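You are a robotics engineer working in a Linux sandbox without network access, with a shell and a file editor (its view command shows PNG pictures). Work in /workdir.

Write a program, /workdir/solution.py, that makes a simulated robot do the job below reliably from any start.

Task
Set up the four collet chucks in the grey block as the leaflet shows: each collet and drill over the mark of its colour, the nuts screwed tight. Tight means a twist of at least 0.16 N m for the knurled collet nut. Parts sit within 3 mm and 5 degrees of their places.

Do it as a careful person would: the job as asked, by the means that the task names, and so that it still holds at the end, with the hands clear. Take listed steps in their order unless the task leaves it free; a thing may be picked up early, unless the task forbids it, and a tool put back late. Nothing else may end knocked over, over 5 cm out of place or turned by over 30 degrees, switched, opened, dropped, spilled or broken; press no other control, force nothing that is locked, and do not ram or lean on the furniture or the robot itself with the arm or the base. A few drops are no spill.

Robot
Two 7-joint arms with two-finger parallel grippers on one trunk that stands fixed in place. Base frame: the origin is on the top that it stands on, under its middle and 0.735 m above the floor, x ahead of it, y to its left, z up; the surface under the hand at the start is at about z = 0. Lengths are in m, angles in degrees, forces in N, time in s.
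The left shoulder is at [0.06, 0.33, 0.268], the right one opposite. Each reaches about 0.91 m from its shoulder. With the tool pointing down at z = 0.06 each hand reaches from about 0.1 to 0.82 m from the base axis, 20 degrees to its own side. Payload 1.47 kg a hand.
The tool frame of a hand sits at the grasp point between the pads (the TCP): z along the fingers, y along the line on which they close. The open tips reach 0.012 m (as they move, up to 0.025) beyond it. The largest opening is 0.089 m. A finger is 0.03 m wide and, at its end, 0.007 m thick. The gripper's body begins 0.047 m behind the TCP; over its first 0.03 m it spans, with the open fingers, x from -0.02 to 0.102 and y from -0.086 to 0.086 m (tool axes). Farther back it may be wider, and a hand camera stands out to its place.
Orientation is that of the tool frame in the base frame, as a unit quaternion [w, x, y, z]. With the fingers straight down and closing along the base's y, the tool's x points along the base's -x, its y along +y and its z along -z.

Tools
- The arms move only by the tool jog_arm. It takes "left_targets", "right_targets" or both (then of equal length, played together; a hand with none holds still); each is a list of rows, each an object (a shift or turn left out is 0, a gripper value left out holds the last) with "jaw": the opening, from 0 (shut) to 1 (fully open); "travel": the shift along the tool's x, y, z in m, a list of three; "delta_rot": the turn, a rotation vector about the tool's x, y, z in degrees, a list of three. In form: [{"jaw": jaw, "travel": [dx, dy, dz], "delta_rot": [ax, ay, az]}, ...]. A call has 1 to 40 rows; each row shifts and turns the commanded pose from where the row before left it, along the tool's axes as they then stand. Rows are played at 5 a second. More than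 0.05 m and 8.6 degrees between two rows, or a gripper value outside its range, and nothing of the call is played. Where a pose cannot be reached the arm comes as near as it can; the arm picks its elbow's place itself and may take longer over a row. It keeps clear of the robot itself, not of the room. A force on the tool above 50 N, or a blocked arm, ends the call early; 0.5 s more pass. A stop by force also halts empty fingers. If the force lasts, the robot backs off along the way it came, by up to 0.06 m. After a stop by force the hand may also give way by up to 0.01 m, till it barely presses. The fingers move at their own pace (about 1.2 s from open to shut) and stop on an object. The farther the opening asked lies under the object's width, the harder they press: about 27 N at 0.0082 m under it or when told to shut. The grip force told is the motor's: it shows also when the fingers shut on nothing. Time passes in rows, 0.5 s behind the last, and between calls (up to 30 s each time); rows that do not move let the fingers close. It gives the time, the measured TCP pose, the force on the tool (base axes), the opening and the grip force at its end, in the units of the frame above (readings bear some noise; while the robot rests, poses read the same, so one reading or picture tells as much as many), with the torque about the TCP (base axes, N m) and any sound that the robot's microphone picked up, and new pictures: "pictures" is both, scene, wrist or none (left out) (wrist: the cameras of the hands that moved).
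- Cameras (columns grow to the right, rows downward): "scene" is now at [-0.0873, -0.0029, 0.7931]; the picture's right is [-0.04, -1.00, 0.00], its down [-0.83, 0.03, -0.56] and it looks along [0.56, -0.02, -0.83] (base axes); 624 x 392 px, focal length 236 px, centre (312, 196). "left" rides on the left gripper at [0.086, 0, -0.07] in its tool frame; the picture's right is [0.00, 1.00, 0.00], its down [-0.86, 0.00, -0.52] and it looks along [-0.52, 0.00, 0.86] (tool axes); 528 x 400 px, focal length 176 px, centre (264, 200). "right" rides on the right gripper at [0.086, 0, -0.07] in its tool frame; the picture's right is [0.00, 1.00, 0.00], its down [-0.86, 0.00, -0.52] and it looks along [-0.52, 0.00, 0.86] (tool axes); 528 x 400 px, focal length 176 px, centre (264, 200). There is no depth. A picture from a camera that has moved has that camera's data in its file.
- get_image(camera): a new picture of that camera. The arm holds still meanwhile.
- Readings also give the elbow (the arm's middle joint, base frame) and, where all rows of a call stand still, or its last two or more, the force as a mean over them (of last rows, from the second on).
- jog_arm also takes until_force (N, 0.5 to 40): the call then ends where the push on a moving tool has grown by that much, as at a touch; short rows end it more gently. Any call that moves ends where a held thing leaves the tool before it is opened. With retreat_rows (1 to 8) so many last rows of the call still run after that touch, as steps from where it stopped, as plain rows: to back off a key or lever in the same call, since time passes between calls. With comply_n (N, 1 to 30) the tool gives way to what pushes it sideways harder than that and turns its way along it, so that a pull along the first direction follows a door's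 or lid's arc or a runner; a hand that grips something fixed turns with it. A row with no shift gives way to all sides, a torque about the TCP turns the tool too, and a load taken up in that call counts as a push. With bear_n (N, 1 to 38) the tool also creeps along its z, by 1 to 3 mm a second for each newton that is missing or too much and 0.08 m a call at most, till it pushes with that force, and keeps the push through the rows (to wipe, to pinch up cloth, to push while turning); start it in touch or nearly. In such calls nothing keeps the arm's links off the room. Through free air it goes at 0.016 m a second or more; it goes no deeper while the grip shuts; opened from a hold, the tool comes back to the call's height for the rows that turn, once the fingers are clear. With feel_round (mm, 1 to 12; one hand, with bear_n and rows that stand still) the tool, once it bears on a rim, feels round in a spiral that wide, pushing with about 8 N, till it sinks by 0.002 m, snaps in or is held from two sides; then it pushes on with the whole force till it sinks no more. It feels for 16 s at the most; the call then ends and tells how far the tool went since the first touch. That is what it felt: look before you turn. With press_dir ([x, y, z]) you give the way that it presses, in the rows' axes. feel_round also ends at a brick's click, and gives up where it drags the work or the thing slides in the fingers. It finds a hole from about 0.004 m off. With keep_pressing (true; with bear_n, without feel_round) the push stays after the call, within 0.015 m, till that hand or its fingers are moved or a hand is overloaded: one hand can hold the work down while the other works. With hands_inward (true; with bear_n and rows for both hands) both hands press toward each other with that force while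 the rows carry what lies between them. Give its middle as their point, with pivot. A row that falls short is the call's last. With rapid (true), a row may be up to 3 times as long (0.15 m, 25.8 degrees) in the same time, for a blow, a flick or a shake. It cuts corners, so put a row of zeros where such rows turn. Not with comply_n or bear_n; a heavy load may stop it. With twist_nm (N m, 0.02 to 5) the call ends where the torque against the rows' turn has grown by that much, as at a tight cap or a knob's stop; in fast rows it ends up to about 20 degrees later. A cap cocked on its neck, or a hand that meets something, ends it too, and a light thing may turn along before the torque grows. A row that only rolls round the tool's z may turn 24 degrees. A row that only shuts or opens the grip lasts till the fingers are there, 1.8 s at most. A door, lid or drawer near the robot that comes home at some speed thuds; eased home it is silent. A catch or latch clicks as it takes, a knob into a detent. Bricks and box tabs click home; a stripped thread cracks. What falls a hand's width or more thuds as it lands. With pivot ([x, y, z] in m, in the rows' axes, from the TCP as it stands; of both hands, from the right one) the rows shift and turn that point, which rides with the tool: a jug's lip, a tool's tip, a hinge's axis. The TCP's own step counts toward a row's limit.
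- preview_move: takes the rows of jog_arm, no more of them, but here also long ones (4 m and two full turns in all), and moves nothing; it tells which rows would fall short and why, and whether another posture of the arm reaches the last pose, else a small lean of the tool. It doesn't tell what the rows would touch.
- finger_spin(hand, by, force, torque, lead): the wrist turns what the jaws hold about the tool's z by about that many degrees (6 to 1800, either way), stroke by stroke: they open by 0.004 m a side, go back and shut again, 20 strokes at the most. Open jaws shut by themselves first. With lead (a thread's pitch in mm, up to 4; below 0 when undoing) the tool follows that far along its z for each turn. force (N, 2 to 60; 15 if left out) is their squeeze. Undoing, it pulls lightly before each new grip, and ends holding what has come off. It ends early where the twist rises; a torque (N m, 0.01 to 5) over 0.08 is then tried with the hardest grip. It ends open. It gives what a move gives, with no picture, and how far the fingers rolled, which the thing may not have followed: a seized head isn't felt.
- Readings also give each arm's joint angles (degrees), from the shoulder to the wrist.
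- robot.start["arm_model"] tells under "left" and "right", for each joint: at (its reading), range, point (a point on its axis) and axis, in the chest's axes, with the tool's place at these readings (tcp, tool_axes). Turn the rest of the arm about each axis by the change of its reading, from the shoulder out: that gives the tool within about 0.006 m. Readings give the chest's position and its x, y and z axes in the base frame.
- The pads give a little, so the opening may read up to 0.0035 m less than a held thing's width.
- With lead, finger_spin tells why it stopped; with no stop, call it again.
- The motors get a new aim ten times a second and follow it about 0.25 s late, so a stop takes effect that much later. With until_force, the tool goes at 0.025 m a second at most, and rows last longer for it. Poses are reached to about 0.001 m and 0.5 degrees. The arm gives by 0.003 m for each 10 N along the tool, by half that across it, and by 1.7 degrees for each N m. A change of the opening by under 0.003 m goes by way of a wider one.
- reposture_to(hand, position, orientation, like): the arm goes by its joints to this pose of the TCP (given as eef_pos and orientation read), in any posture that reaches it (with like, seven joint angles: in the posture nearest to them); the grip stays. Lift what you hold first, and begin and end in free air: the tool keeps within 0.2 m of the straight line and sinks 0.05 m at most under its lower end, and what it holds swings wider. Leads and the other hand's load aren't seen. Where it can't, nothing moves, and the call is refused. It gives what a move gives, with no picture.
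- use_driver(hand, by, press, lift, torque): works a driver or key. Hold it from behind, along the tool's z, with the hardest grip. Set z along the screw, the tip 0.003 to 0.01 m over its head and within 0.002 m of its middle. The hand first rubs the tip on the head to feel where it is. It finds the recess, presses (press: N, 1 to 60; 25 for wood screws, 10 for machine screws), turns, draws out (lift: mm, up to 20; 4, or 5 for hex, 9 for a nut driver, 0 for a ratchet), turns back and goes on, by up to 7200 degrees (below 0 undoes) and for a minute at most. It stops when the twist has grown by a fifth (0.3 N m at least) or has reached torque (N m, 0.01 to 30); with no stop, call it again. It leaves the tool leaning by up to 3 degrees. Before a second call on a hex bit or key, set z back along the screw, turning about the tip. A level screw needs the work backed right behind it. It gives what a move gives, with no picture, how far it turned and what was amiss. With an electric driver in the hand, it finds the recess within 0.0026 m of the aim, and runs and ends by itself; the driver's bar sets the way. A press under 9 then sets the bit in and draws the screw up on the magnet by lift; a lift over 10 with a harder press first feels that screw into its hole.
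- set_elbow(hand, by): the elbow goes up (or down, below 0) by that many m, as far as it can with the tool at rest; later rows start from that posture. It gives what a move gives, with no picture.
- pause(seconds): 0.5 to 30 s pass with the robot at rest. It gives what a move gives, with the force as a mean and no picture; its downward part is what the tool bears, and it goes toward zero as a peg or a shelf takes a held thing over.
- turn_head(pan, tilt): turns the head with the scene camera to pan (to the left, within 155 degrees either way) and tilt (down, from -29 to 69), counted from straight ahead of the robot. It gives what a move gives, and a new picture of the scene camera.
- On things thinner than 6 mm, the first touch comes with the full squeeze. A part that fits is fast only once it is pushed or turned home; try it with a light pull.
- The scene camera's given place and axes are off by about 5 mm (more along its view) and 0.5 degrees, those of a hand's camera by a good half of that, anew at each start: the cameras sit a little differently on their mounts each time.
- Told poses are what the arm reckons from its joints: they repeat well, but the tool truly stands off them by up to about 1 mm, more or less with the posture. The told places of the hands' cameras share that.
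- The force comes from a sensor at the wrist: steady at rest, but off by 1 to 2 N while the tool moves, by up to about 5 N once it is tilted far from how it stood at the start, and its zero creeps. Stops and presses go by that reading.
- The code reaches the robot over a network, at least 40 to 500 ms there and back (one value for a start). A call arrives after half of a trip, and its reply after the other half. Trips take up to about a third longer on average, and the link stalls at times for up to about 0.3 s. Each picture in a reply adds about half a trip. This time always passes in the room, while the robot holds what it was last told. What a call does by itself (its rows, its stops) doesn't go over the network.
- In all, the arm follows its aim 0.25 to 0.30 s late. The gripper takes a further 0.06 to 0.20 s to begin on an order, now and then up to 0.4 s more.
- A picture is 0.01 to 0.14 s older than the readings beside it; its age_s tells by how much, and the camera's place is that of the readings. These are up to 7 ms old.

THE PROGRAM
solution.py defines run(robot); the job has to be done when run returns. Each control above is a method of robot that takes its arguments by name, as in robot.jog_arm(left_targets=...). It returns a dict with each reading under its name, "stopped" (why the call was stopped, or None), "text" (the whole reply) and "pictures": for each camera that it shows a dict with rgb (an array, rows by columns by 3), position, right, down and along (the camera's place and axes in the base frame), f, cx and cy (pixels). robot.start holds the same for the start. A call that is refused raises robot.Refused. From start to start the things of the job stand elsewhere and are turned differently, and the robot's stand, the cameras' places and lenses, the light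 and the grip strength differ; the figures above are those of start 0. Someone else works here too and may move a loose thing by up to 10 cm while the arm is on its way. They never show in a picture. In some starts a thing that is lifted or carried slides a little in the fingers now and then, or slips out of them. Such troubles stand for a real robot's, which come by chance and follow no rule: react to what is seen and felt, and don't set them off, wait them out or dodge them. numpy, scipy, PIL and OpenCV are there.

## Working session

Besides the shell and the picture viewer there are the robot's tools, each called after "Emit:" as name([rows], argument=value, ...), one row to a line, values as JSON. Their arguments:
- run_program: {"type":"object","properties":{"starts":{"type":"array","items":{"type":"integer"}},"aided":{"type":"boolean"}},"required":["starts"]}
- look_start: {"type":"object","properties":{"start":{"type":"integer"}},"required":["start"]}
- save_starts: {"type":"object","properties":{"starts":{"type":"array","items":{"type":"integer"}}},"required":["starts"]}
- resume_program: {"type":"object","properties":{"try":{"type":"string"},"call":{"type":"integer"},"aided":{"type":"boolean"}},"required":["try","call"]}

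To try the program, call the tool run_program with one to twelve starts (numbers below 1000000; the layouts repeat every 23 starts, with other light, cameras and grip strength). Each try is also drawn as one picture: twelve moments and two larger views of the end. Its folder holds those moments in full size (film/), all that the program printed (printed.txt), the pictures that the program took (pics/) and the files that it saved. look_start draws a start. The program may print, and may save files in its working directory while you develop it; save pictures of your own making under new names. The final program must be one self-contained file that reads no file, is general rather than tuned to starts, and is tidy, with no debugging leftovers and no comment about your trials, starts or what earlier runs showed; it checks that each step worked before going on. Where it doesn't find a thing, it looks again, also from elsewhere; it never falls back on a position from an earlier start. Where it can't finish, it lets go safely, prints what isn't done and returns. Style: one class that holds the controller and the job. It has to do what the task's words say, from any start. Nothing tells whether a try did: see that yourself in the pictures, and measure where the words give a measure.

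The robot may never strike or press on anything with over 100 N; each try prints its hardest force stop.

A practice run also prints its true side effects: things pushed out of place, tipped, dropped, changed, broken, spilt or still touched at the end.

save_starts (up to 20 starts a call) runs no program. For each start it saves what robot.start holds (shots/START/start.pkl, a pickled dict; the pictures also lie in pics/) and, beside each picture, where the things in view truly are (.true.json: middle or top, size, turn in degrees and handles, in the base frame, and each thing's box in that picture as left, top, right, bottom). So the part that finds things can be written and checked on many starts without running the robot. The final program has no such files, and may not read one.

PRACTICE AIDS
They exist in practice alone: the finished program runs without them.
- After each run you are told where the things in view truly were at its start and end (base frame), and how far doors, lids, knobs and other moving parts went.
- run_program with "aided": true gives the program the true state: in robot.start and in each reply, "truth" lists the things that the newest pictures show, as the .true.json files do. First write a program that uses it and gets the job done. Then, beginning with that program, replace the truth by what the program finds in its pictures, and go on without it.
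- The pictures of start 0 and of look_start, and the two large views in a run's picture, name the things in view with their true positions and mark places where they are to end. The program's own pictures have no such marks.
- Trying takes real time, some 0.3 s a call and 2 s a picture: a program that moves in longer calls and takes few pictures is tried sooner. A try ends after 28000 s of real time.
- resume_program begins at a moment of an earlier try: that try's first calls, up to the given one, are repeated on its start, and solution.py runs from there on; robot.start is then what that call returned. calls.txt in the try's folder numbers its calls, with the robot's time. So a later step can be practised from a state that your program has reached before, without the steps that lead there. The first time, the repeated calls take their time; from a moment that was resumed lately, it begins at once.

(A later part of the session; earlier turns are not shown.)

```bash
cd /workdir && cat src/00_head.py src/10_motion.py
```

```text
"""Sets up four collet chucks in their block: chucks, collets, drills, then the nuts, screwed tight.

A hand pose is [x, y, z, yaw, lean]: the point between the fingertips, the turn about the vertical
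(180 puts the hand camera on the far side) and the lean about the line on which the fingers close.
"""
import collections
import functools
import itertools

import cv2
import numpy as np
from scipy import ndimage
from scipy.optimize import least_squares
from scipy.spatial.transform import Rotation

SIDE = {"left": 1, "right": -1}
OTHER = {"left": "right", "right": "left"}
UPPER_ARM, FOREARM, WRIST_OFFSET, HAND_LENGTH = 0.2977, 0.3512, 0.076, 0.2715
UPPER_ARM_CRANK, FOREARM_CRANK = np.radians([10.2, 12.7])
EASY_JOINTS = np.array([(-90, 90), (-43, 90), (-1, 1), (46, 179), (-95, 95), (22, 150), (-165, 165)])
FULL_GAP, HALF_PAD = 0.0888, 0.015
TIP = np.array([0.0, 0.0, 0.0245])
CAMERA = np.array([0.086, 0.0, -0.07])
UP = np.array([0.0, 0.0, 1.0])

COLOURS = ("red", "yellow", "green", "blue")
HUE = {"red": 1.0, "yellow": 46.0, "green": 120.0, "blue": 230.0}
CONTRAST = {"red": (1.0, -0.7, -0.3), "yellow": (0.5, 0.5, -1.0), "green": (-0.8, 1.0, -0.2),
            "blue": (-0.8, -0.2, 1.0), "dark": (-0.34, -0.33, -0.33)}
FAINTEST_EDGE = 2.5
SIGHT_LINE = np.geomspace(0.0005, 0.11, 22)

# Measures of the block, in its own frame: y runs along the row of holes.
PITCH = 0.075
RAIL_TOP = 0.0515
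MARK_OFFSET, MARK_LENGTH, MARK_WIDTH = 0.02625, 0.044, 0.0065
BLOCK_HALF = (0.037, 0.152)

# Measures of the parts, from the foot up.
DRILL_RADIUS = {"red": 0.003, "yellow": 0.004, "green": 0.005, "blue": 0.006}
DRILL_LENGTH = {"red": 0.090, "yellow": 0.096, "green": 0.102, "blue": 0.108}
FLATS, SHANK_WIDTH, NUT_WIDTH = 0.0196, 0.020, 0.0414
# The ways in which a part rests: its axis' angle from the vertical and the height of its foot.
RESTS = {"chuck": [(0, 0.005), (90, 0.0196), (180, 0.086)], "collet": [(0, 0.0), (81, 0.0092), (180, 0.035)],
         "drill": [(0, 0.005), (90, 0.0045)], "nut": [(0, 0.0), (90, 0.021), (180, 0.023)]}
FALLEN_LEVELS = (0.008, 0.022, 0.038, 0.056, 0.075)
HOLDER_TOP, TALLEST_LOOSE = 0.033, 0.12
HOLDER_MARGIN = {"chuck": 0.032, "drill": 0.026}
LEAFLET_HALF_WIDTH, LEAFLET_DEPTH, LEAFLET_HEEL, LEAFLET_TOP = 0.21, 0.148, 0.046, 0.265
WORK_HALF_WIDTH, WORK_DEPTH = 0.47, 0.185

# How standing parts are taken: the opening to come with, the hand's leans, and the fingertips' height over the foot.
OPENING = {"chuck": 0.056, "collet": 0.042, "drill": 0.024, "nut": 0.058}
LEANS = {"chuck": (0, -12), "collet": (0, -15), "drill": (0, -15, -30), "nut": (-27,)}
GRIP_HEIGHT = {"chuck": 0.060, "collet": 0.018, "drill": 0.055, "nut": 0.0095}
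LEAST_LEAN, MOST_LEAN = -41, 58

# How the parts are set in, in the leaflet's order: the push, and the height of the foot
# on the rim, deep enough to let go, and in its seat.
KINDS = ("chuck", "collet", "drill", "nut")
PUSH = {"chuck": 10, "collet": 5, "drill": 5, "nut": 6}
RIM = {"chuck": 0.044, "collet": 0.092, "drill": 0.1055, "nut": 0.1055}
DEEP = {"chuck": 0.008, "collet": 0.085, "drill": 0.080, "nut": 0.0888}
SEAT = {"chuck": 0.006, "collet": 0.0702, "drill": 0.070, "nut": 0.0865}
PECKS = 0.001 * np.array([(0, 0), (2.2, 0), (-2.2, 0), (0, 2), (0, -2), (2, 2), (-2, 2), (-2, -2), (2, -2), (4.4, 0), (-4.4, 0),
                          (6.5, 0), (-6.5, 0)])

SCREWING_HEIGHT, SCREWING_LEAN, SCREWING_GAP = 0.089, -40.0, 0.05
THREAD_TURN, TIGHT_SEAT = 1020.0, 0.082
# The twist to aim for, and the least that two strokes in a row must take; the task asks for 0.16 N m.
TIGHT_TWIST, ENOUGH_TWIST = 0.30, 0.22


class Trouble(Exception):
    """A step did not work out."""


def about(axis, degrees):
    return cv2.Rodrigues(np.radians(degrees) * np.eye(3)["xyz".index(axis)])[0]


def tool_axes(yaw, lean):
    return about("z", yaw) @ np.diag([-1.0, 1.0, -1.0]) @ about("y", lean)


def wrapped(degrees, period=360.0):
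    return (degrees + period / 2) % period - period / 2


def unit(vectors):
    return vectors / (np.linalg.norm(vectors, axis=-1, keepdims=True) + 1e-12)


def angle_between(first, second, axis):
    return np.arctan2(np.cross(first, second) @ axis, first @ second)


def past_corner(first, second):
    """The distance from a square corner, given those from its two faces."""
    return np.where((first > 0) & (second > 0), np.sqrt(first ** 2 + second ** 2), np.maximum(first, second))


def raised(pose, by):
    return np.add(pose, [0, 0, by, 0, 0])


def at_height(pose, z):
    return np.array([pose[0], pose[1], z, pose[3], pose[4]])


@functools.cache
def pieces(kind, colour):
    """A part as convex pieces: how each stands out in a picture, its (height, radius) profile and its corners.

    The first piece is the one to spot the part by; a profile of one entry is the mouth of a hole.
    """
    if kind == "chuck":
        shape = [("dark", [(0.040, 0.0245), (0.056, 0.0245)]), ("any", [(0.0714, 0.0158), (0.085, 0.0158), (0.086, 0.0148)]),
                 ("dark", [(0.086, 0.0127)]), ("any", [(0.056, 0.0148), (0.0714, 0.0148)]), ("any", [(0.0, 0.01), (0.040, 0.01)])]
    elif kind == "collet":
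        shape = [(colour, [(0.0234, 0.0126), (0.0297, 0.0126), (0.035, 0.0096)]), ("any", [(0.0, 0.0095), (0.022, 0.0113)]),
                 ("not " + colour, [(0.035, DRILL_RADIUS[colour] + 0.001)]), ("any", [(0.0, 0.0094)])]
    elif kind == "drill":
        radius, length = DRILL_RADIUS[colour] - 0.0002, DRILL_LENGTH[colour] - 0.0005
        shape = [("band of " + colour, [(0.038, radius), (0.048, radius)]),
                 ("any", [(0.0, radius), (length - 0.6 * radius, radius), (length, 0.0)])]
    else:
        shape = [("dark", [(0.0, 0.0197), (0.001, 0.0206), (0.0175, 0.0206), (0.023, 0.0177)]),
                 ("dark", [(0.023, 0.0106)]), ("dark", [(0.0, 0.0165)])]
    angles = np.linspace(0, 2 * np.pi, 60, endpoint=False)
    flats = FLATS if kind == "chuck" else 1.0
    return [(channel, np.array(profile),
             np.concatenate([np.column_stack([r * np.cos(angles), np.clip(r * np.sin(angles), -flats, flats), z + 0 * angles])
                             for z, r in profile]))
            for channel, profile in shape]


def shape_of(part):
    return pieces(part["kind"], part["colour"])


def new_part(kind, colour, foot, axes):
    return {"kind": kind, "colour": colour if kind in ("collet", "drill") else None, "foot": np.asarray(foot, float),
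            "axes": axes, "identity": object(), "station": None, "failed grasps": []}


def width_of(part):
    return {"chuck": 0.031, "collet": 0.0255, "nut": NUT_WIDTH}.get(part["kind"]) or 2 * DRILL_RADIUS[part["colour"]]


def corners_of(part):
    return part["foot"] + np.concatenate([corners[::5] for _, _, corners in shape_of(part)]) @ part["axes"].T


def turned(part, rotation, pivot):
    return dict(part, foot=pivot + rotation @ (part["foot"] - pivot), axes=rotation @ part["axes"])


def heading_of(vector):
    return np.degrees(np.arctan2(vector[1], vector[0]))


def along_part(part, height):
    return part["foot"] + height * part["axes"][:, 2]


def eye_height(kind, colour):
    return pieces(kind, colour)[0][1][[0, -1], 0].mean()


def eye_catcher(part):
    """The middle of the piece that a part is spotted by."""
    return along_part(part, eye_height(part["kind"], part["colour"]))


def prisms_of(part):
    """Upright prisms (centre, yaw, half sizes, radius of rounding, top) that enclose a part."""
    axis, prisms = part["axes"][:, 2], []
    level, steep = np.hypot(*axis[:2]), abs(axis[2])
    for profile in (profile for _, profile, _ in shape_of(part) if len(profile) > 1):
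        (first, last), radius = profile[[0, -1], 0], profile[:, 1].max()
        half = (last - first) / int((last - first) * level / 0.02 + 1) / 2
        for height in np.arange(first + half, last, 2 * half):
            centre = along_part(part, height)
            prisms.append((centre[:2], heading_of(axis), (half * level, radius * (1 - steep)), radius * steep,
                           centre[2] + half * steep + radius * level))
    return prisms


def tilt_of(part):
    return np.degrees(np.arccos(np.clip(part["axes"][2, 2], -1, 1)))


def on_end(part):
    return abs(tilt_of(part) - 90) > 80


def upright(part):
    return tilt_of(part) < 10


def slant_of(axis):
    """The lean at which the hand holds a part upright, given the part's axis in the tool's frame."""
    return np.degrees(np.arctan2(axis[0], -axis[2]))


def resting_leans(kind, slant):
    """The leans at which a part that is held at a slant can be put on the table, standing if possible."""
    tilts = [tilt for tilt, _ in RESTS[kind] if tilt or kind != "drill"]
    leans = [(wrapped(slant + sense * tilt), 40 if tilt % 180 and kind != "nut" else 0) for tilt in tilts for sense in (1, -1)]
    return [np.clip(lean, LEAST_LEAN, MOST_LEAN) for lean, fall in leans if LEAST_LEAN - fall < lean < MOST_LEAN + fall]


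def detours(kind, slant):
    """How often a part that is held at a slant must be put down before it can be set in."""
    if LEAST_LEAN < slant < LEANS[kind][0] + 5:
        return 0
    return min((1 + (abs(wrapped(lean - slant)) > 170) for lean in resting_leans(kind, slant)), default=np.inf)


def grip_heights(kind, slant):
    """How far from its foot the fingertips may meet the axis of a fallen part; a chuck's flange is to be kept clear of."""
    across, along = abs(np.sin(np.radians(slant))), np.cos(np.radians(slant))
    if kind == "chuck":
        heights = [face + sense * (HALF_PAD * across if sense * along > 0 else (HALF_PAD + 0.022 * abs(along)) / (across + 0.001))
                   for face, sense in ((0.059, 1), (0.038, -1))]
        return [height for height in heights if 0.008 < height < 0.08]
    if kind == "drill":
        return [0.046] + [0.025, 0.07] * bool(across > 0.9)
    return [GRIP_HEIGHT[kind] + (0.003 if kind == "collet" else 0.001) * across]


class ChuckSetter:
    """The controller of both arms and the job."""

    def __init__(self, robot):
        self.robot = robot
        self.state = robot.start
        self.aim = {hand: self.measured(hand) for hand in SIDE}
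        self.pose = {hand: self.measured_pose(hand) for hand in SIDE}
        self.mount = {hand: np.zeros(6) for hand in SIDE}
        self.held = {hand: None for hand in SIDE}
        self.block = None
        self.order = COLOURS
        self.parts = []
        self.fixtures = {}
        self.leaflet = None
        self.last_seen = np.array([0.45, 0.0])
        self.attempts = collections.Counter()
        self.tight = set()

    # ------------------------------------------------------------------ arms

    def measured(self, hand):
        """The TCP's position and the tool's axes as the arm tells them."""
        w, x, y, z = self.state[hand + "_orientation"]
        return np.array(self.state[hand + "_eef_pos"]), Rotation.from_quat([x, y, z, w]).as_matrix()

    def measured_pose(self, hand):
        """The hand pose, its yaw counted as far round as the wrist is wound."""
        position, axes = self.measured(hand)
        tip = position + axes @ TIP
        yaw = np.degrees(np.arctan2(-axes[0, 1], axes[1, 1]))
        wound = self.easy_yaw(hand, tip) + SIDE[hand] * self.state[hand + "_joint angles"][6]
        return np.array([*tip, wound + wrapped(yaw - wound), np.degrees(np.arctan2(axes[2, 0], -axes[2, 2]))])

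    def gap(self, hand):
        return self.state[hand + "_finger_gap"]

    def force(self, hand):
        return np.array(self.state[hand + "_contact_force"])

    def shoulder(self, hand):
        return np.array([0.06, 0.33 * SIDE[hand], 0.268])

    def easy_yaw(self, hand, place):
        """The yaw at which the last wrist joint stands in the middle of its range."""
        dx, dy = np.asarray(place)[:2] - self.shoulder(hand)[:2]
        return 180.0 + np.degrees(np.arctan2(dy, dx))

    def posture(self, hand, pose):
        """The joint angles that give a pose with the elbow straight above the line to the wrist."""
        ahead, _, along = tool_axes(*pose[3:]).T
        reach = pose[:3] - HAND_LENGTH * along - self.shoulder(hand)
        forearm = reach * [1, 1, 0]
        for _ in range(6):
            offset = unit(forearm - (forearm @ along) * along)
            wrist = reach - WRIST_OFFSET * offset
            stretch, heading = np.linalg.norm(wrist), np.arctan2(wrist[1], wrist[0])
            spread = (UPPER_ARM ** 2 + stretch ** 2 - FOREARM ** 2) / (2 * UPPER_ARM * stretch)
            rise = np.arcsin(wrist[2] / stretch) + np.arccos(np.clip(spread, -1, 1))
            slope = np.arctan2(wrist[2] - UPPER_ARM * np.sin(rise), np.hypot(*wrist[:2]) - UPPER_ARM * np.cos(rise)) - FOREARM_CRANK
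            forearm = np.array([np.cos(heading) * np.cos(slope), np.sin(heading) * np.cos(slope), np.sin(slope)])
        pitch, side = np.pi / 2 - UPPER_ARM_CRANK - rise, SIDE[hand]
        roll = angle_between(np.cross(UP, forearm), np.cross(forearm, along), forearm)
        return np.degrees([-side * heading, pitch, 0.0, np.pi / 2 - pitch - slope, -side * roll, np.arccos(forearm @ along),
                           -side * angle_between(offset, ahead, along)])

    def arm_room(self, hand, joints):
        """How far the upper arm, which is wider than it is thick, stays from the leaflet's top edge."""
        if self.leaflet is None:
            return np.inf
        edge = self.leaflet[0] - self.shoulder(hand) + np.outer(np.linspace(-1, 1, 21) * LEAFLET_HALF_WIDTH, self.leaflet[1][:, 1])
        under, aside, _ = (edge @ about("z", -SIDE[hand] * joints[0]) @ about("y", joints[1])).T
        return np.hypot(under, np.maximum(np.abs(aside) - 0.035, 0)).min() - 0.053

    def reaches(self, hand, pose):
        """Whether the arm takes a pose with ease, clear of the leaflet and with its elbow not behind the robot."""
        joints = self.posture(hand, pose)
        return (all(EASY_JOINTS[:, 0] < joints) and all(joints < EASY_JOINTS[:, 1]) and self.arm_room(hand, joints) > 0.006
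                and abs(pose[3] - self.easy_yaw(hand, pose)) < 145)

    def straighten(self, hand, pose=None):
        """Goes by the joints to a pose in free air, with the elbow straight up."""
        pose = self.pose[hand] if pose is None else np.asarray(pose, float)
        axes = tool_axes(*pose[3:])
        self.state = self.robot.reposture_to(hand=hand, position=(pose[:3] - axes @ TIP).tolist(),
                                             orientation=np.roll(Rotation.from_matrix(axes).as_quat(), 1).tolist(),
                                             like=self.posture(hand, pose).round(1).tolist())
        self.pose[hand], self.aim[hand] = pose, (pose[:3] - axes @ TIP, axes)
        if self.state["stopped"]:
            self.pose[hand], self.aim[hand] = self.measured_pose(hand), self.measured(hand)
            raise Trouble(self.state["stopped"])

    def jog(self, hand, rows, **options):
        """Plays rows; returns why they were stopped, if they were."""
        for first in range(0, len(rows), 40):
            self.state = self.robot.jog_arm(**{hand + "_targets": rows[first:first + 40]}, **options)
            if self.state["stopped"]:
                break
        return self.state["stopped"]

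    def rows_through(self, hand, poses, step, turn):
        """Rows that lead through the poses, the hand poses on the way, and the aim that they leave."""
        position, axes = self.aim[hand]
        rows, track = [], [self.pose[hand]]
        for goal in poses:
            start, change = track[-1], np.asarray(goal, float) - track[-1]
            swing = np.hypot(*change[3:])
            count = int(np.ceil(max(np.linalg.norm(change[:3]) / step, swing / turn, 1) - 1e-6))
            for pose in start + change * np.linspace(0, 1, count + 1)[1:, None]:
                goal_axes = tool_axes(*pose[3:])
                while True:
                    shift = axes.T @ (pose[:3] - goal_axes @ TIP - position)
                    rotation = Rotation.from_matrix(axes.T @ goal_axes).as_rotvec(degrees=True)
                    pieces = int(max(np.linalg.norm(shift) / 0.049, np.linalg.norm(rotation) / 8.45)) + 1
                    # The robot rounds the rows, so the aim is carried on from the rounded values.
                    shift, rotation = np.round(shift / pieces, 4), np.round(rotation / pieces, 1)
                    rows.append({"travel": shift.tolist(), "delta_rot": rotation.tolist()})
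                    position, axes = position + axes @ shift, axes @ Rotation.from_rotvec(rotation, degrees=True).as_matrix()
                    if pieces == 1:
                        break
                track.append(pose)
        return rows, np.array(track), (position, axes)

    def move(self, hand, *poses, step=0.04, turn=8.0, gap=None, **options):
        """Moves through the poses in straight lines; returns whether a stop that was asked for ended it."""
        rows, track, aim = self.rows_through(hand, poses, step, turn)
        if gap is not None:
            rows[0]["jaw"] = min(1.0, gap / FULL_GAP)
        stopped = self.jog(hand, rows, **options)
        reached, pose = self.measured_pose(hand), track[-1]
        if stopped:
            fine = ndimage.zoom(track, (20, 1), order=1)
            pose = fine[np.argmin(np.linalg.norm((fine - reached) * [1, 1, 1, 0.002, 0.002], axis=1))]
            aim = pose[:3] - tool_axes(*pose[3:]) @ TIP, tool_axes(*pose[3:])
        short = np.linalg.norm(reached[:3] - pose[:3]) > 0.006 or np.abs(reached[3:] - pose[3:]).max() > 4
        if short or "the measured one" in (stopped or ""):
            pose, aim = reached, self.measured(hand)
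        self.pose[hand], self.aim[hand] = pose, aim
        if stopped and (not options or "blocked" in stopped or "left the tool" in stopped):
            raise Trouble(stopped)
        if short and not options:
            raise Trouble("the %s hand fell short of its aim" % hand)
        return bool(stopped)

    def set_gap(self, hand, gap):
        """Opens or shuts the fingers and returns the opening that they came to."""
        self.jog(hand, [{"jaw": min(1.0, gap / FULL_GAP)}])
        return self.gap(hand)

    def lower(self, hand, z, force, step=0.003):
        """Lowers the fingertips to a height or to a touch, and returns the height reached."""
        self.move(hand, at_height(self.pose[hand], z), step=step, until_force=force)
        return self.measured_pose(hand)[2]

    # ------------------------------------------------------------------ room for the hands

    @staticmethod
    def finger_boxes(gap):
        """Boxes (low and high corner, tool frame) that enclose both fingers with their links."""
        pad = gap / 2
        tip = np.interp(gap, [0.026, 0.042, 0.06, FULL_GAP], [0.0253, 0.024, 0.0212, 0.012])
        knuckle = np.interp(gap, [0.0, 0.02, 0.05, FULL_GAP], [0.054, 0.063, 0.076, 0.086])
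        boxes = [[(-0.015, pad, tip - 0.037), (0.015, pad + 0.007, tip)],
                 [(-0.008, pad + 0.007, tip - 0.045), (0.008, pad + 0.014, tip - 0.008)],
                 [(-0.0135, min(pad, 0.028), -0.05), (0.0135, pad + 0.019, tip - 0.037)]]
        for share in (0.25, 0.5, 0.75, 1.0):
            y = pad + 0.019 + share * (knuckle - pad - 0.019)
            boxes.append([(-0.006, y - 0.009, -0.07), (0.006, y, tip - 0.038 - 0.029 * share)])
        boxes = np.array(boxes)
        return np.concatenate([boxes, boxes * [1, -1, 1]])

    def hand_points(self, gap):
        """Points on the edges, undersides and backs of the fingers, the gripper's body, the camera and the wrist."""
        body = [[(-0.021, -0.053, -0.06), (0.028, 0.053, -0.047)], [(-0.03, -0.053, -0.15), (0.036, 0.053, -0.068)],
                [(-0.057, -0.018, -0.12), (-0.03, 0.018, -0.08)], [(0.07, -0.022, -0.1), (0.104, 0.022, -0.064)],
                [(-0.045, -0.04, -0.29), (0.045, 0.04, -0.155)]]
        points = []
        for low, high in [*self.finger_boxes(gap), *np.array(body)]:
            wide = np.abs(high - low)[1] > 0.03
            lines = [np.linspace(a, b, int(abs(b - a) / (0.008 if wide else 0.004)) + 2) for a, b in zip(low, high)]
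            grid = np.stack(np.meshgrid(*lines, indexing="ij"), -1)
            points += [grid[:, :, -1], grid[[0, 0, -1, -1], [0, -1, 0, -1]], grid[:int(wide), :, ::2]]
        return np.concatenate([p.reshape(-1, 3) for p in points]) - TIP

    def distances(self, points, spare=()):
        """How far each point is from everything known that stands on the table."""
        least = np.ones(len(points))
        if self.leaflet is not None:
            ahead, aside, above = ((points - self.leaflet[0]) @ self.leaflet[1]).T
            before = (ahead * LEAFLET_TOP + above * LEAFLET_DEPTH) / np.hypot(LEAFLET_TOP, LEAFLET_DEPTH)
            least = np.max([before, np.abs(aside) - LEAFLET_HALF_WIDTH, above], axis=0)
        low, high = points[:, :2].min(axis=0) - 0.07, points[:, :2].max(axis=0) + 0.07
        spared = [part["identity"] for part in (*spare, *self.held.values()) if part]
        near = [prism for part in self.parts if part["identity"] not in spared for prism in prisms_of(part)
                if all(low < prism[0]) and all(prism[0] < high)]
        for centre, yaw, half, radius, top in [*self.fixtures.values(), *near]:
            x, y = (np.abs((points[:, :2] - centre) @ about("z", yaw)[:2, :2]) - half).T
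            least = np.minimum(least, past_corner(past_corner(x, y) - radius, points[:, 2] - top))
        return least

    def clearance(self, points, spare=()):
        return self.distances(points, spare).min()

    def room(self, pose, points, spare=()):
        return self.clearance(pose[:3] + points @ tool_axes(*pose[3:]).T, spare)

    def best_pose(self, hand, poses, gap, spare=(), enough=0.008, least=0.0015):
        """Of the poses, in their order, the first with enough room, else the one with the most."""
        points = self.hand_points(gap)
        best, most = None, least
        for pose in poses:
            pose = np.asarray(pose, float)
            if self.reaches(hand, pose) and self.reaches(hand, at_height(pose, max(pose[2], 0.18))):
                room = self.room(pose, points, spare)
                if room >= enough:
                    return pose
                if room > most:
                    best, most = pose, room
        return best

    def safe_height(self, hand, stages, gap, by_joints):
        """How high the fingertips must be for the hand and what it holds to pass through four poses."""
        points = self.hand_points(max(self.gap(hand), gap or 0))[::3]
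        if self.held[hand]:
            points = np.concatenate([points, corners_of(self.held[hand]["grip"])])
        legs = [np.linspace(a, b, int(np.linalg.norm((b - a) / [0.012, 0.012, 1, 10, 10])) + 2) for a, b in zip(stages, stages[1:])]
        if by_joints:
            ends = (legs[1][[0, -1], :2] - self.shoulder(hand)[:2]) @ [1, 1j]
            arc = np.linspace(*np.abs(ends), len(legs[1])) * np.exp(1j * np.linspace(*np.angle(ends), len(legs[1])))
            legs[1][:, :2] = self.shoulder(hand)[:2] + np.column_stack([arc.real, arc.imag])
        swept = np.concatenate([at_height(pose, 0)[:3] + points @ tool_axes(*pose[3:]).T for leg in legs for pose in leg])
        height = max(pose[2] for pose in stages)
        while self.clearance(swept + height * UP) < (0.025 if by_joints else 0.014) and height < 0.33:
            height += 0.006
        return height

    def travel(self, hand, goal, gap=None):
        """Goes up, across and down to a pose. A lean that raises the camera is taken up and given up on the spot."""
        start, goal, part = self.pose[hand], np.asarray(goal, float), self.held[hand]
        stages = [start, np.append(start[:4], min(start[4], 0)), np.append(goal[:4], min(goal[4], 0)), goal]
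        far = np.linalg.norm((goal - start)[:2]) > 0.05
        height = self.safe_height(hand, stages, gap, by_joints=far and not part)
        up, leaving, arriving, over = (at_height(pose, height) for pose in stages)
        step = 0.025 if part else 0.04
        if part or not far:
            self.move(hand, up, leaving, arriving, step=step)
        elif np.abs(leaving - start).max() > 0.001:
            self.move(hand, up, leaving)
        if far and (not part or abs(self.state[hand + "_joint angles"][2]) > 15):
            self.straighten(hand, arriving)
        if goal[4] > 0:
            self.move(hand, over)
        if gap and abs(gap - self.gap(hand)) > 0.003:
            self.set_gap(hand, gap)
        if height > max(goal[2], TALLEST_LOOSE) + 0.001:
            self.move(hand, at_height(goal, max(goal[2], TALLEST_LOOSE)), step=step)
        if self.pose[hand][2] > goal[2] + 0.001 and self.lower(hand, goal[2], 6, step=0.005) > goal[2] + 0.004:
            raise Trouble("the %s hand met something on its way down" % hand)

    def park(self, hand):
        """Takes a hand to its own side, out of the way of the other."""
        middle = 0.0 if self.block is None else self.block[1]
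        y = max(middle + 0.36, 0.33) if hand == "left" else min(middle - 0.36, -0.31)
        goal = np.array([0.46, y, 0.23, 180.0, 0.0])
        if np.abs(goal - self.pose[hand]).max() > 0.02:
            self.travel(hand, goal, gap=None if self.held[hand] else 0.03)

    def park_both(self):
        for hand in SIDE:
            self.park(hand)

    def use(self, hand):
        self.park(OTHER[hand])

    def unwind(self):
        """Brings both arms to their own sides, and turns the wrists back from the ends of their range."""
        for hand in SIDE:
            wound = self.pose[hand][3] - self.easy_yaw(hand, self.pose[hand])
            self.straighten(hand, [0.46, 0.31 * SIDE[hand], 0.25, 180 + np.clip(wound, -150, 150), 0])
            self.move(hand, [0.46, 0.31 * SIDE[hand], 0.23, 180, 0])
```

```bash
cd /workdir && cat src/20_vision.py
```

```text
    # ------------------------------------------------------------------ pictures

    def look(self, hand):
        """A new picture of a hand camera."""
        return self.view_of(hand, self.robot.get_image(camera=hand)["pictures"][hand])

    def view_of(self, hand, picture):
        """A picture with its colours balanced on the gripper's white body, and what the gripper hides."""
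        rgb = np.asarray(picture["rgb"], np.float32)
        rows, columns = rgb.shape[:2]
        white = np.median(rgb[-35:, columns // 3:2 * columns // 3].reshape(-1, 3), axis=0)
        view = {"hand": hand, "rgb": rgb * (white.mean() / white), "tool": self.measured(hand),
                "position": np.array(picture["position"], float),
                "axes": np.array([picture["right"], picture["down"], picture["along"]], float).T,
                "f": picture["f"], "centre": np.array([picture["cx"], picture["cy"]]) - 0.5}
        position, axes = view["tool"]
        hidden = np.zeros((rows, columns), np.uint8)
        for box in self.finger_boxes(self.gap(hand)):
            corners = np.array(list(itertools.product(*box.T)))
            self.fill(hidden, self.project(view, position + corners @ axes.T))
        hidden = cv2.dilate(hidden, np.ones((5, 5), np.uint8))
        if self.held[hand] and self.held[hand]["kind"] == "drill":
            hidden[:] = 0
        hidden[int(self.project(view, position + axes @ [0.027, 0, -0.047])[1]) - 2:] = 1
        hidden[:3] = hidden[:, :3] = hidden[:, -3:] = 1
        view["free"] = 1.0 - hidden.astype(np.float32)
        return view

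    @staticmethod
    def fill(mask, pixels):
        cv2.fillConvexPoly(mask, cv2.convexHull(np.clip(pixels, -3000, 3000).round().astype(np.int32)), 1)

    def camera(self, view, mount=None):
        """The camera's true place and axes, given how it sits on its mount."""
        mount = self.mount[view["hand"]] if mount is None else mount
        return view["position"] + view["axes"] @ mount[:3], view["axes"] @ cv2.Rodrigues(mount[3:])[0]

    def project(self, view, points, mount=None):
        origin, axes = self.camera(view, mount)
        local = (points - origin) @ axes
        return view["centre"] + view["f"] * local[..., :2] / np.maximum(local[..., 2:], 0.005)

    def on_level(self, view, pixels, z):
        """Where the rays through the pixels meet a level plane."""
        origin, axes = self.camera(view)
        flat = (np.asarray(pixels, float) - view["centre"]) / view["f"]
        rays = flat @ axes[:, :2].T + axes[:, 2]
        return origin + rays * (z - origin[2]) / np.minimum(rays[..., 2:], -1e-3)

    @staticmethod
    def sample(image, pixels):
        return ndimage.map_coordinates(image, [pixels[..., 1], pixels[..., 0]], order=1)

    def plan_view(self, view, image, xs, ys, z):
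        """An image of the view laid on a level plane, with x along its rows and y along its columns."""
        x, y = np.meshgrid(xs, ys, indexing="ij")
        pixels = self.project(view, np.stack([x, y, np.full_like(x, z)], -1)).astype(np.float32)
        return cv2.remap(image.astype(np.float32), pixels[..., 0], pixels[..., 1], cv2.INTER_LINEAR)

    @staticmethod
    def channel(view, name):
        if name not in view:
            view[name] = view["rgb"] @ np.float32(CONTRAST[name.split()[-1]]) * (-1 if name.startswith("not") else 1)
        return view[name]

    def painted(self, view, colour):
        """Which pixels show one of the four marking colours."""
        if "hsv" not in view:
            view["hsv"] = cv2.split(cv2.cvtColor(view["rgb"] / 255, cv2.COLOR_RGB2HSV))
        hue, saturation, value = view["hsv"]
        spread, least = {"red": (14, 0.42), "yellow": (10, 0.55), "green": (45, 0.3), "blue": (24, 0.36)}[colour]
        return (np.abs(wrapped(hue - HUE[colour])) < spread) & (saturation > least) & (value > 0.14) & (view["free"] > 0)

    def outline(self, view, shape, origin, axes, mount=None):
        """Points (in the thing's frame) along the outlines of its pieces, with their normals in the picture and channels."""
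        eye = (self.camera(view)[0] - origin) @ axes
        at, normals, channels = [], [], []
        for channel, profile, corners in shape:
            if len(profile) == 1 and (eye[2] - profile[0, 0]) * (1 if profile[0, 0] else -1) < 0.2 * np.linalg.norm(eye):
                continue
            pixels = self.project(view, origin + corners @ axes.T, mount)
            loop = cv2.convexHull(pixels.astype(np.float32), returnPoints=False)[:, 0]
            if channel.startswith("band"):
                near = (round(heading_of(eye) / 6) + np.arange(-14, 15)) % 60
                loop = np.append(near[::-1], near + 60)
            loop = np.append(loop, loop[0])
            sides = np.diff(pixels[loop], axis=0)
            way = np.append(0, np.cumsum(np.linalg.norm(sides, axis=1)))
            stops = np.linspace(0, way[-1], int(np.clip(way[-1] / 2, 12, 120)) + 1)[1:] - 0.01
            points = np.column_stack([np.interp(stops, way, line) for line in corners[loop].T])
            rays = points[:, None] + unit(eye - points)[:, None] * SIGHT_LINE[:, None]
            seen = np.ones(len(points), bool)
            for _, other, extent in shape:
                if len(other) > 1 and other is not profile:
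                    radius = np.interp(rays[..., 2], *other.T, left=0, right=0) - 0.0002
                    seen &= ~((np.hypot(rays[..., 0], rays[..., 1]) < radius) & (np.abs(rays[..., 1]) < extent[:, 1].max())).any(axis=1)
            at.append(points[seen])
            normals.append(unit(sides[np.searchsorted(way, stops[seen]) - 1, ::-1] * [1, -1]))
            channels += [channel] * seen.sum()
        return np.concatenate(at), np.concatenate(normals), np.array(channels)

    def in_sight(self, view, points, spare, mount=None):
        """Which points are in the picture, with neither the gripper nor another known thing before them."""
        seen = self.sample(view["free"], self.project(view, points, mount)) > 0.99
        if spare is not None and seen.any():
            rays = points[seen, None] + unit(self.camera(view)[0] - points[seen])[:, None] * SIGHT_LINE[:, None]
            seen[seen] = (self.distances(rays.reshape(-1, 3), spare).reshape(rays.shape[:2]) > -0.0005).all(axis=1)
        return seen

    def find_edges(self, view, pixels, normals, channels, reach):
        """Searches along the normals for edges; returns how far off they lie and how strong they are."""
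        offsets = np.arange(-reach - 1.5, reach + 1.51, 0.25)
        probes = pixels[:, None] + normals[:, None] * offsets[:, None]
        falls = np.zeros(probes.shape[:2])
        for name in set(channels):
            chosen = channels == name
            images = np.moveaxis(view["rgb"], 2, 0) if name == "any" else [self.channel(view, name)]
            profiles = np.array([self.sample(image, probes[chosen]) for image in images])
            fall = -4 * ndimage.gaussian_filter1d(profiles, 2.4, order=1, mode="nearest")
            falls[chosen] = np.sqrt((fall ** 2).mean(axis=0)) if name == "any" else fall[0]
        before, middle, after = falls[:, 5:-7], falls[:, 6:-6], falls[:, 7:-5]
        offsets = offsets[6:-6]
        peaks = np.where((middle >= before) & (middle > after) & (middle > 0), middle, 0)
        peaks *= self.sample(view["free"], probes[:, 6:-6]) > 0.99
        best = np.arange(len(pixels)), np.argmax(np.sqrt(peaks) * np.exp(-0.5 * (offsets / reach) ** 2), axis=1)
        bend = np.minimum(before[best] - 2 * middle[best] + after[best], -1e-6)
        return offsets[best[1]] + 0.25 * np.clip(0.5 * (before[best] - after[best]) / bend, -1, 1), peaks[best]

    def fit(self, views, shape, model, slack, reaches=(5, 3, 2), spare=None, start=None):
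        """Fits the outlines of a shape to the edges in the views.

        model(values) gives the shape's origin and axes and the camera's mount; the values are expected within
        slack of zero. The result is the values, the share of the outline in sight that lies on edges, and the
        number of its points that do.
        """
        slack = np.asarray(slack, float)
        values = np.zeros(len(slack)) if start is None else np.asarray(start, float)
        for reach in reaches:
            origin, axes, mount = model(values)
            matches, sought = [], 0
            for view in views:
                at, normals, channels = self.outline(view, shape, origin, axes, mount)
                seen = self.in_sight(view, origin + at @ axes.T, spare, mount)
                pixels, normals = self.project(view, origin + at[seen] @ axes.T, mount), normals[seen]
                offsets, strength = self.find_edges(view, pixels, normals, channels[seen], reach)
                good = strength > FAINTEST_EDGE
                matches.append((view, at[seen][good], (pixels + normals * offsets[:, None])[good], normals[good]))
                sought += seen.sum()

            def misfit(trial):
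                origin, axes, mount = model(trial * slack)
                errors = [((self.project(view, origin + at @ axes.T, mount) - pixels) * normals).sum(axis=1)
                          for view, at, pixels, normals in matches]
                return np.concatenate(errors)

            def softened(trial):
                errors = misfit(trial) / (0.2 * reach)
                return np.append(trial, 0.2 * reach * np.sign(errors) * np.sqrt(np.log1p(errors ** 2)))

            values = slack * least_squares(softened, values / slack, method="lm", max_nfev=60, xtol=1e-3, ftol=1e-3).x
        count = int((np.abs(misfit(values / slack)) < 0.8).sum())
        return values, count / max(sought, 1), count

    # ------------------------------------------------------------------ the block

    def station(self, colour, block=None):
        """Where the hole with the mark of a colour is."""
        x, y, yaw = self.block if block is None else block
        return np.array([x, y]) + about("z", yaw)[:2, 1] * PITCH * (self.order.index(colour) - 1.5)

    def marks(self):
        """The eight colour marks on the rails, as the pieces of a shape."""
        corners = np.array([(x * MARK_WIDTH / 2, y * MARK_LENGTH / 2, RAIL_TOP) for x in (-1, 1) for y in (-1, 1)])
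        return [(colour, (), corners + [rail * MARK_OFFSET, (index - 1.5) * PITCH, 0])
                for index, colour in enumerate(self.order) for rail in (-1, 1)]

    def block_model(self, values):
        x, y, yaw = self.block + values[:3]
        return np.array([x, y, 0.0]), about("z", yaw), values[3:] if len(values) > 3 else None

    def spot_block(self, view):
        """Searches a view for two rows of four colour marks; returns the block's pose and its colours."""
        cell, margin = 0.002, 72
        xs, ys = np.arange(0.08, 0.76, cell), np.arange(-0.48, 0.48, cell)
        maps = np.array([cv2.GaussianBlur(self.plan_view(view, self.painted(view, colour), xs, ys, RAIL_TOP), (0, 0), 1.2)
                         for colour in COLOURS])
        rows, columns = len(xs) - 2 * margin, len(ys) - 2 * margin
        best, found = 0.25, None
        for yaw in np.arange(-90, 90, 2.0):
            axes = about("z", yaw)[:2, :2]
            votes = np.zeros((4, 4, rows, columns), np.float32)
            for index, rail, t in itertools.product(range(4), (-1, 1), (-0.4, 0, 0.4)):
                spot = axes @ [rail * MARK_OFFSET, (index - 1.5) * PITCH + t * MARK_LENGTH]
                i, j = np.round(spot / cell).astype(int) + margin
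                votes[index] += maps[:, i:i + rows, j:j + columns] / 6
            score = np.sqrt(votes.max(axis=1)).mean(axis=0) ** 2
            i, j = np.unravel_index(score.argmax(), score.shape)
            order = tuple(COLOURS[k] for k in votes[:, :, i, j].argmax(axis=1))
            if score[i, j] > best and len(set(order)) == 4 and votes[:, :, i, j].max(axis=1).min() > 0.1:
                best, found = score[i, j], (np.array([xs[i + margin], ys[j + margin], yaw]), order)
        return found

    def find_block(self):
        for x, y, z in ((0.40, 0.03, 0.23), (0.46, 0.14, 0.27), (0.40, -0.07, 0.27)):
            self.move("left", [x, y, z, 180, 0], gap=FULL_GAP)
            view = self.look("left")
            found = self.spot_block(view)
            if found:
                self.order = found[1]
                self.set_block(found[0])
                return
        raise Trouble("the block was not found")

    def set_block(self, block):
        self.block = np.array(block)
        self.fixtures["block"] = (self.block[:2], self.block[2], BLOCK_HALF, 0, RAIL_TOP)
        self.fixtures["lugs"] = (self.block[:2], self.block[2], (0.013, BLOCK_HALF[1] + 0.02), 0, 0.012)

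    def calibrate(self, hand):
        """Finds how a camera sits on its mount, and the block's exact pose, from views all round the marks."""
        views = []
        for along, z, yaw in ((0.05, 0.15, 175), (0.0, 0.10, 105), (-0.06, 0.09, 150), (0.06, 0.09, 210), (0.0, 0.10, 255)):
            x, y = self.block[:2] + about("z", self.block[2])[:2, 1] * along
            self.travel(hand, [x, y, z + 0.03, yaw, 0], gap=FULL_GAP)
            views.append(self.look(hand))
        values, share, count = self.fit(views, self.marks(), self.block_model, [0.05, 0.05, 20] + [0.01] * 3 + [0.02] * 3,
                                        reaches=(12, 8, 5, 3, 2, 2))
        if share < 0.5:
            raise Trouble("the %s camera could not be calibrated on the block's marks" % hand)
        self.set_block(self.block + values[:3])
        self.mount[hand] = values[3:]
        self.note("calibrated", hand, self.block[:2] * 1000, self.block[2], values[3:6] * 1000, np.degrees(values[6:]), share, count)

    def station_in(self, view, colour):
        """A hole's place as this view shows it, which takes out the arm's own error in this posture."""
        change, share, count = self.fit([view], self.marks(), self.block_model, [0.002, 0.002, 0.3], reaches=(3, 2))
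        return self.station(colour, self.block + change if count > 30 else None)

    def note(self, *things):
        pass
```

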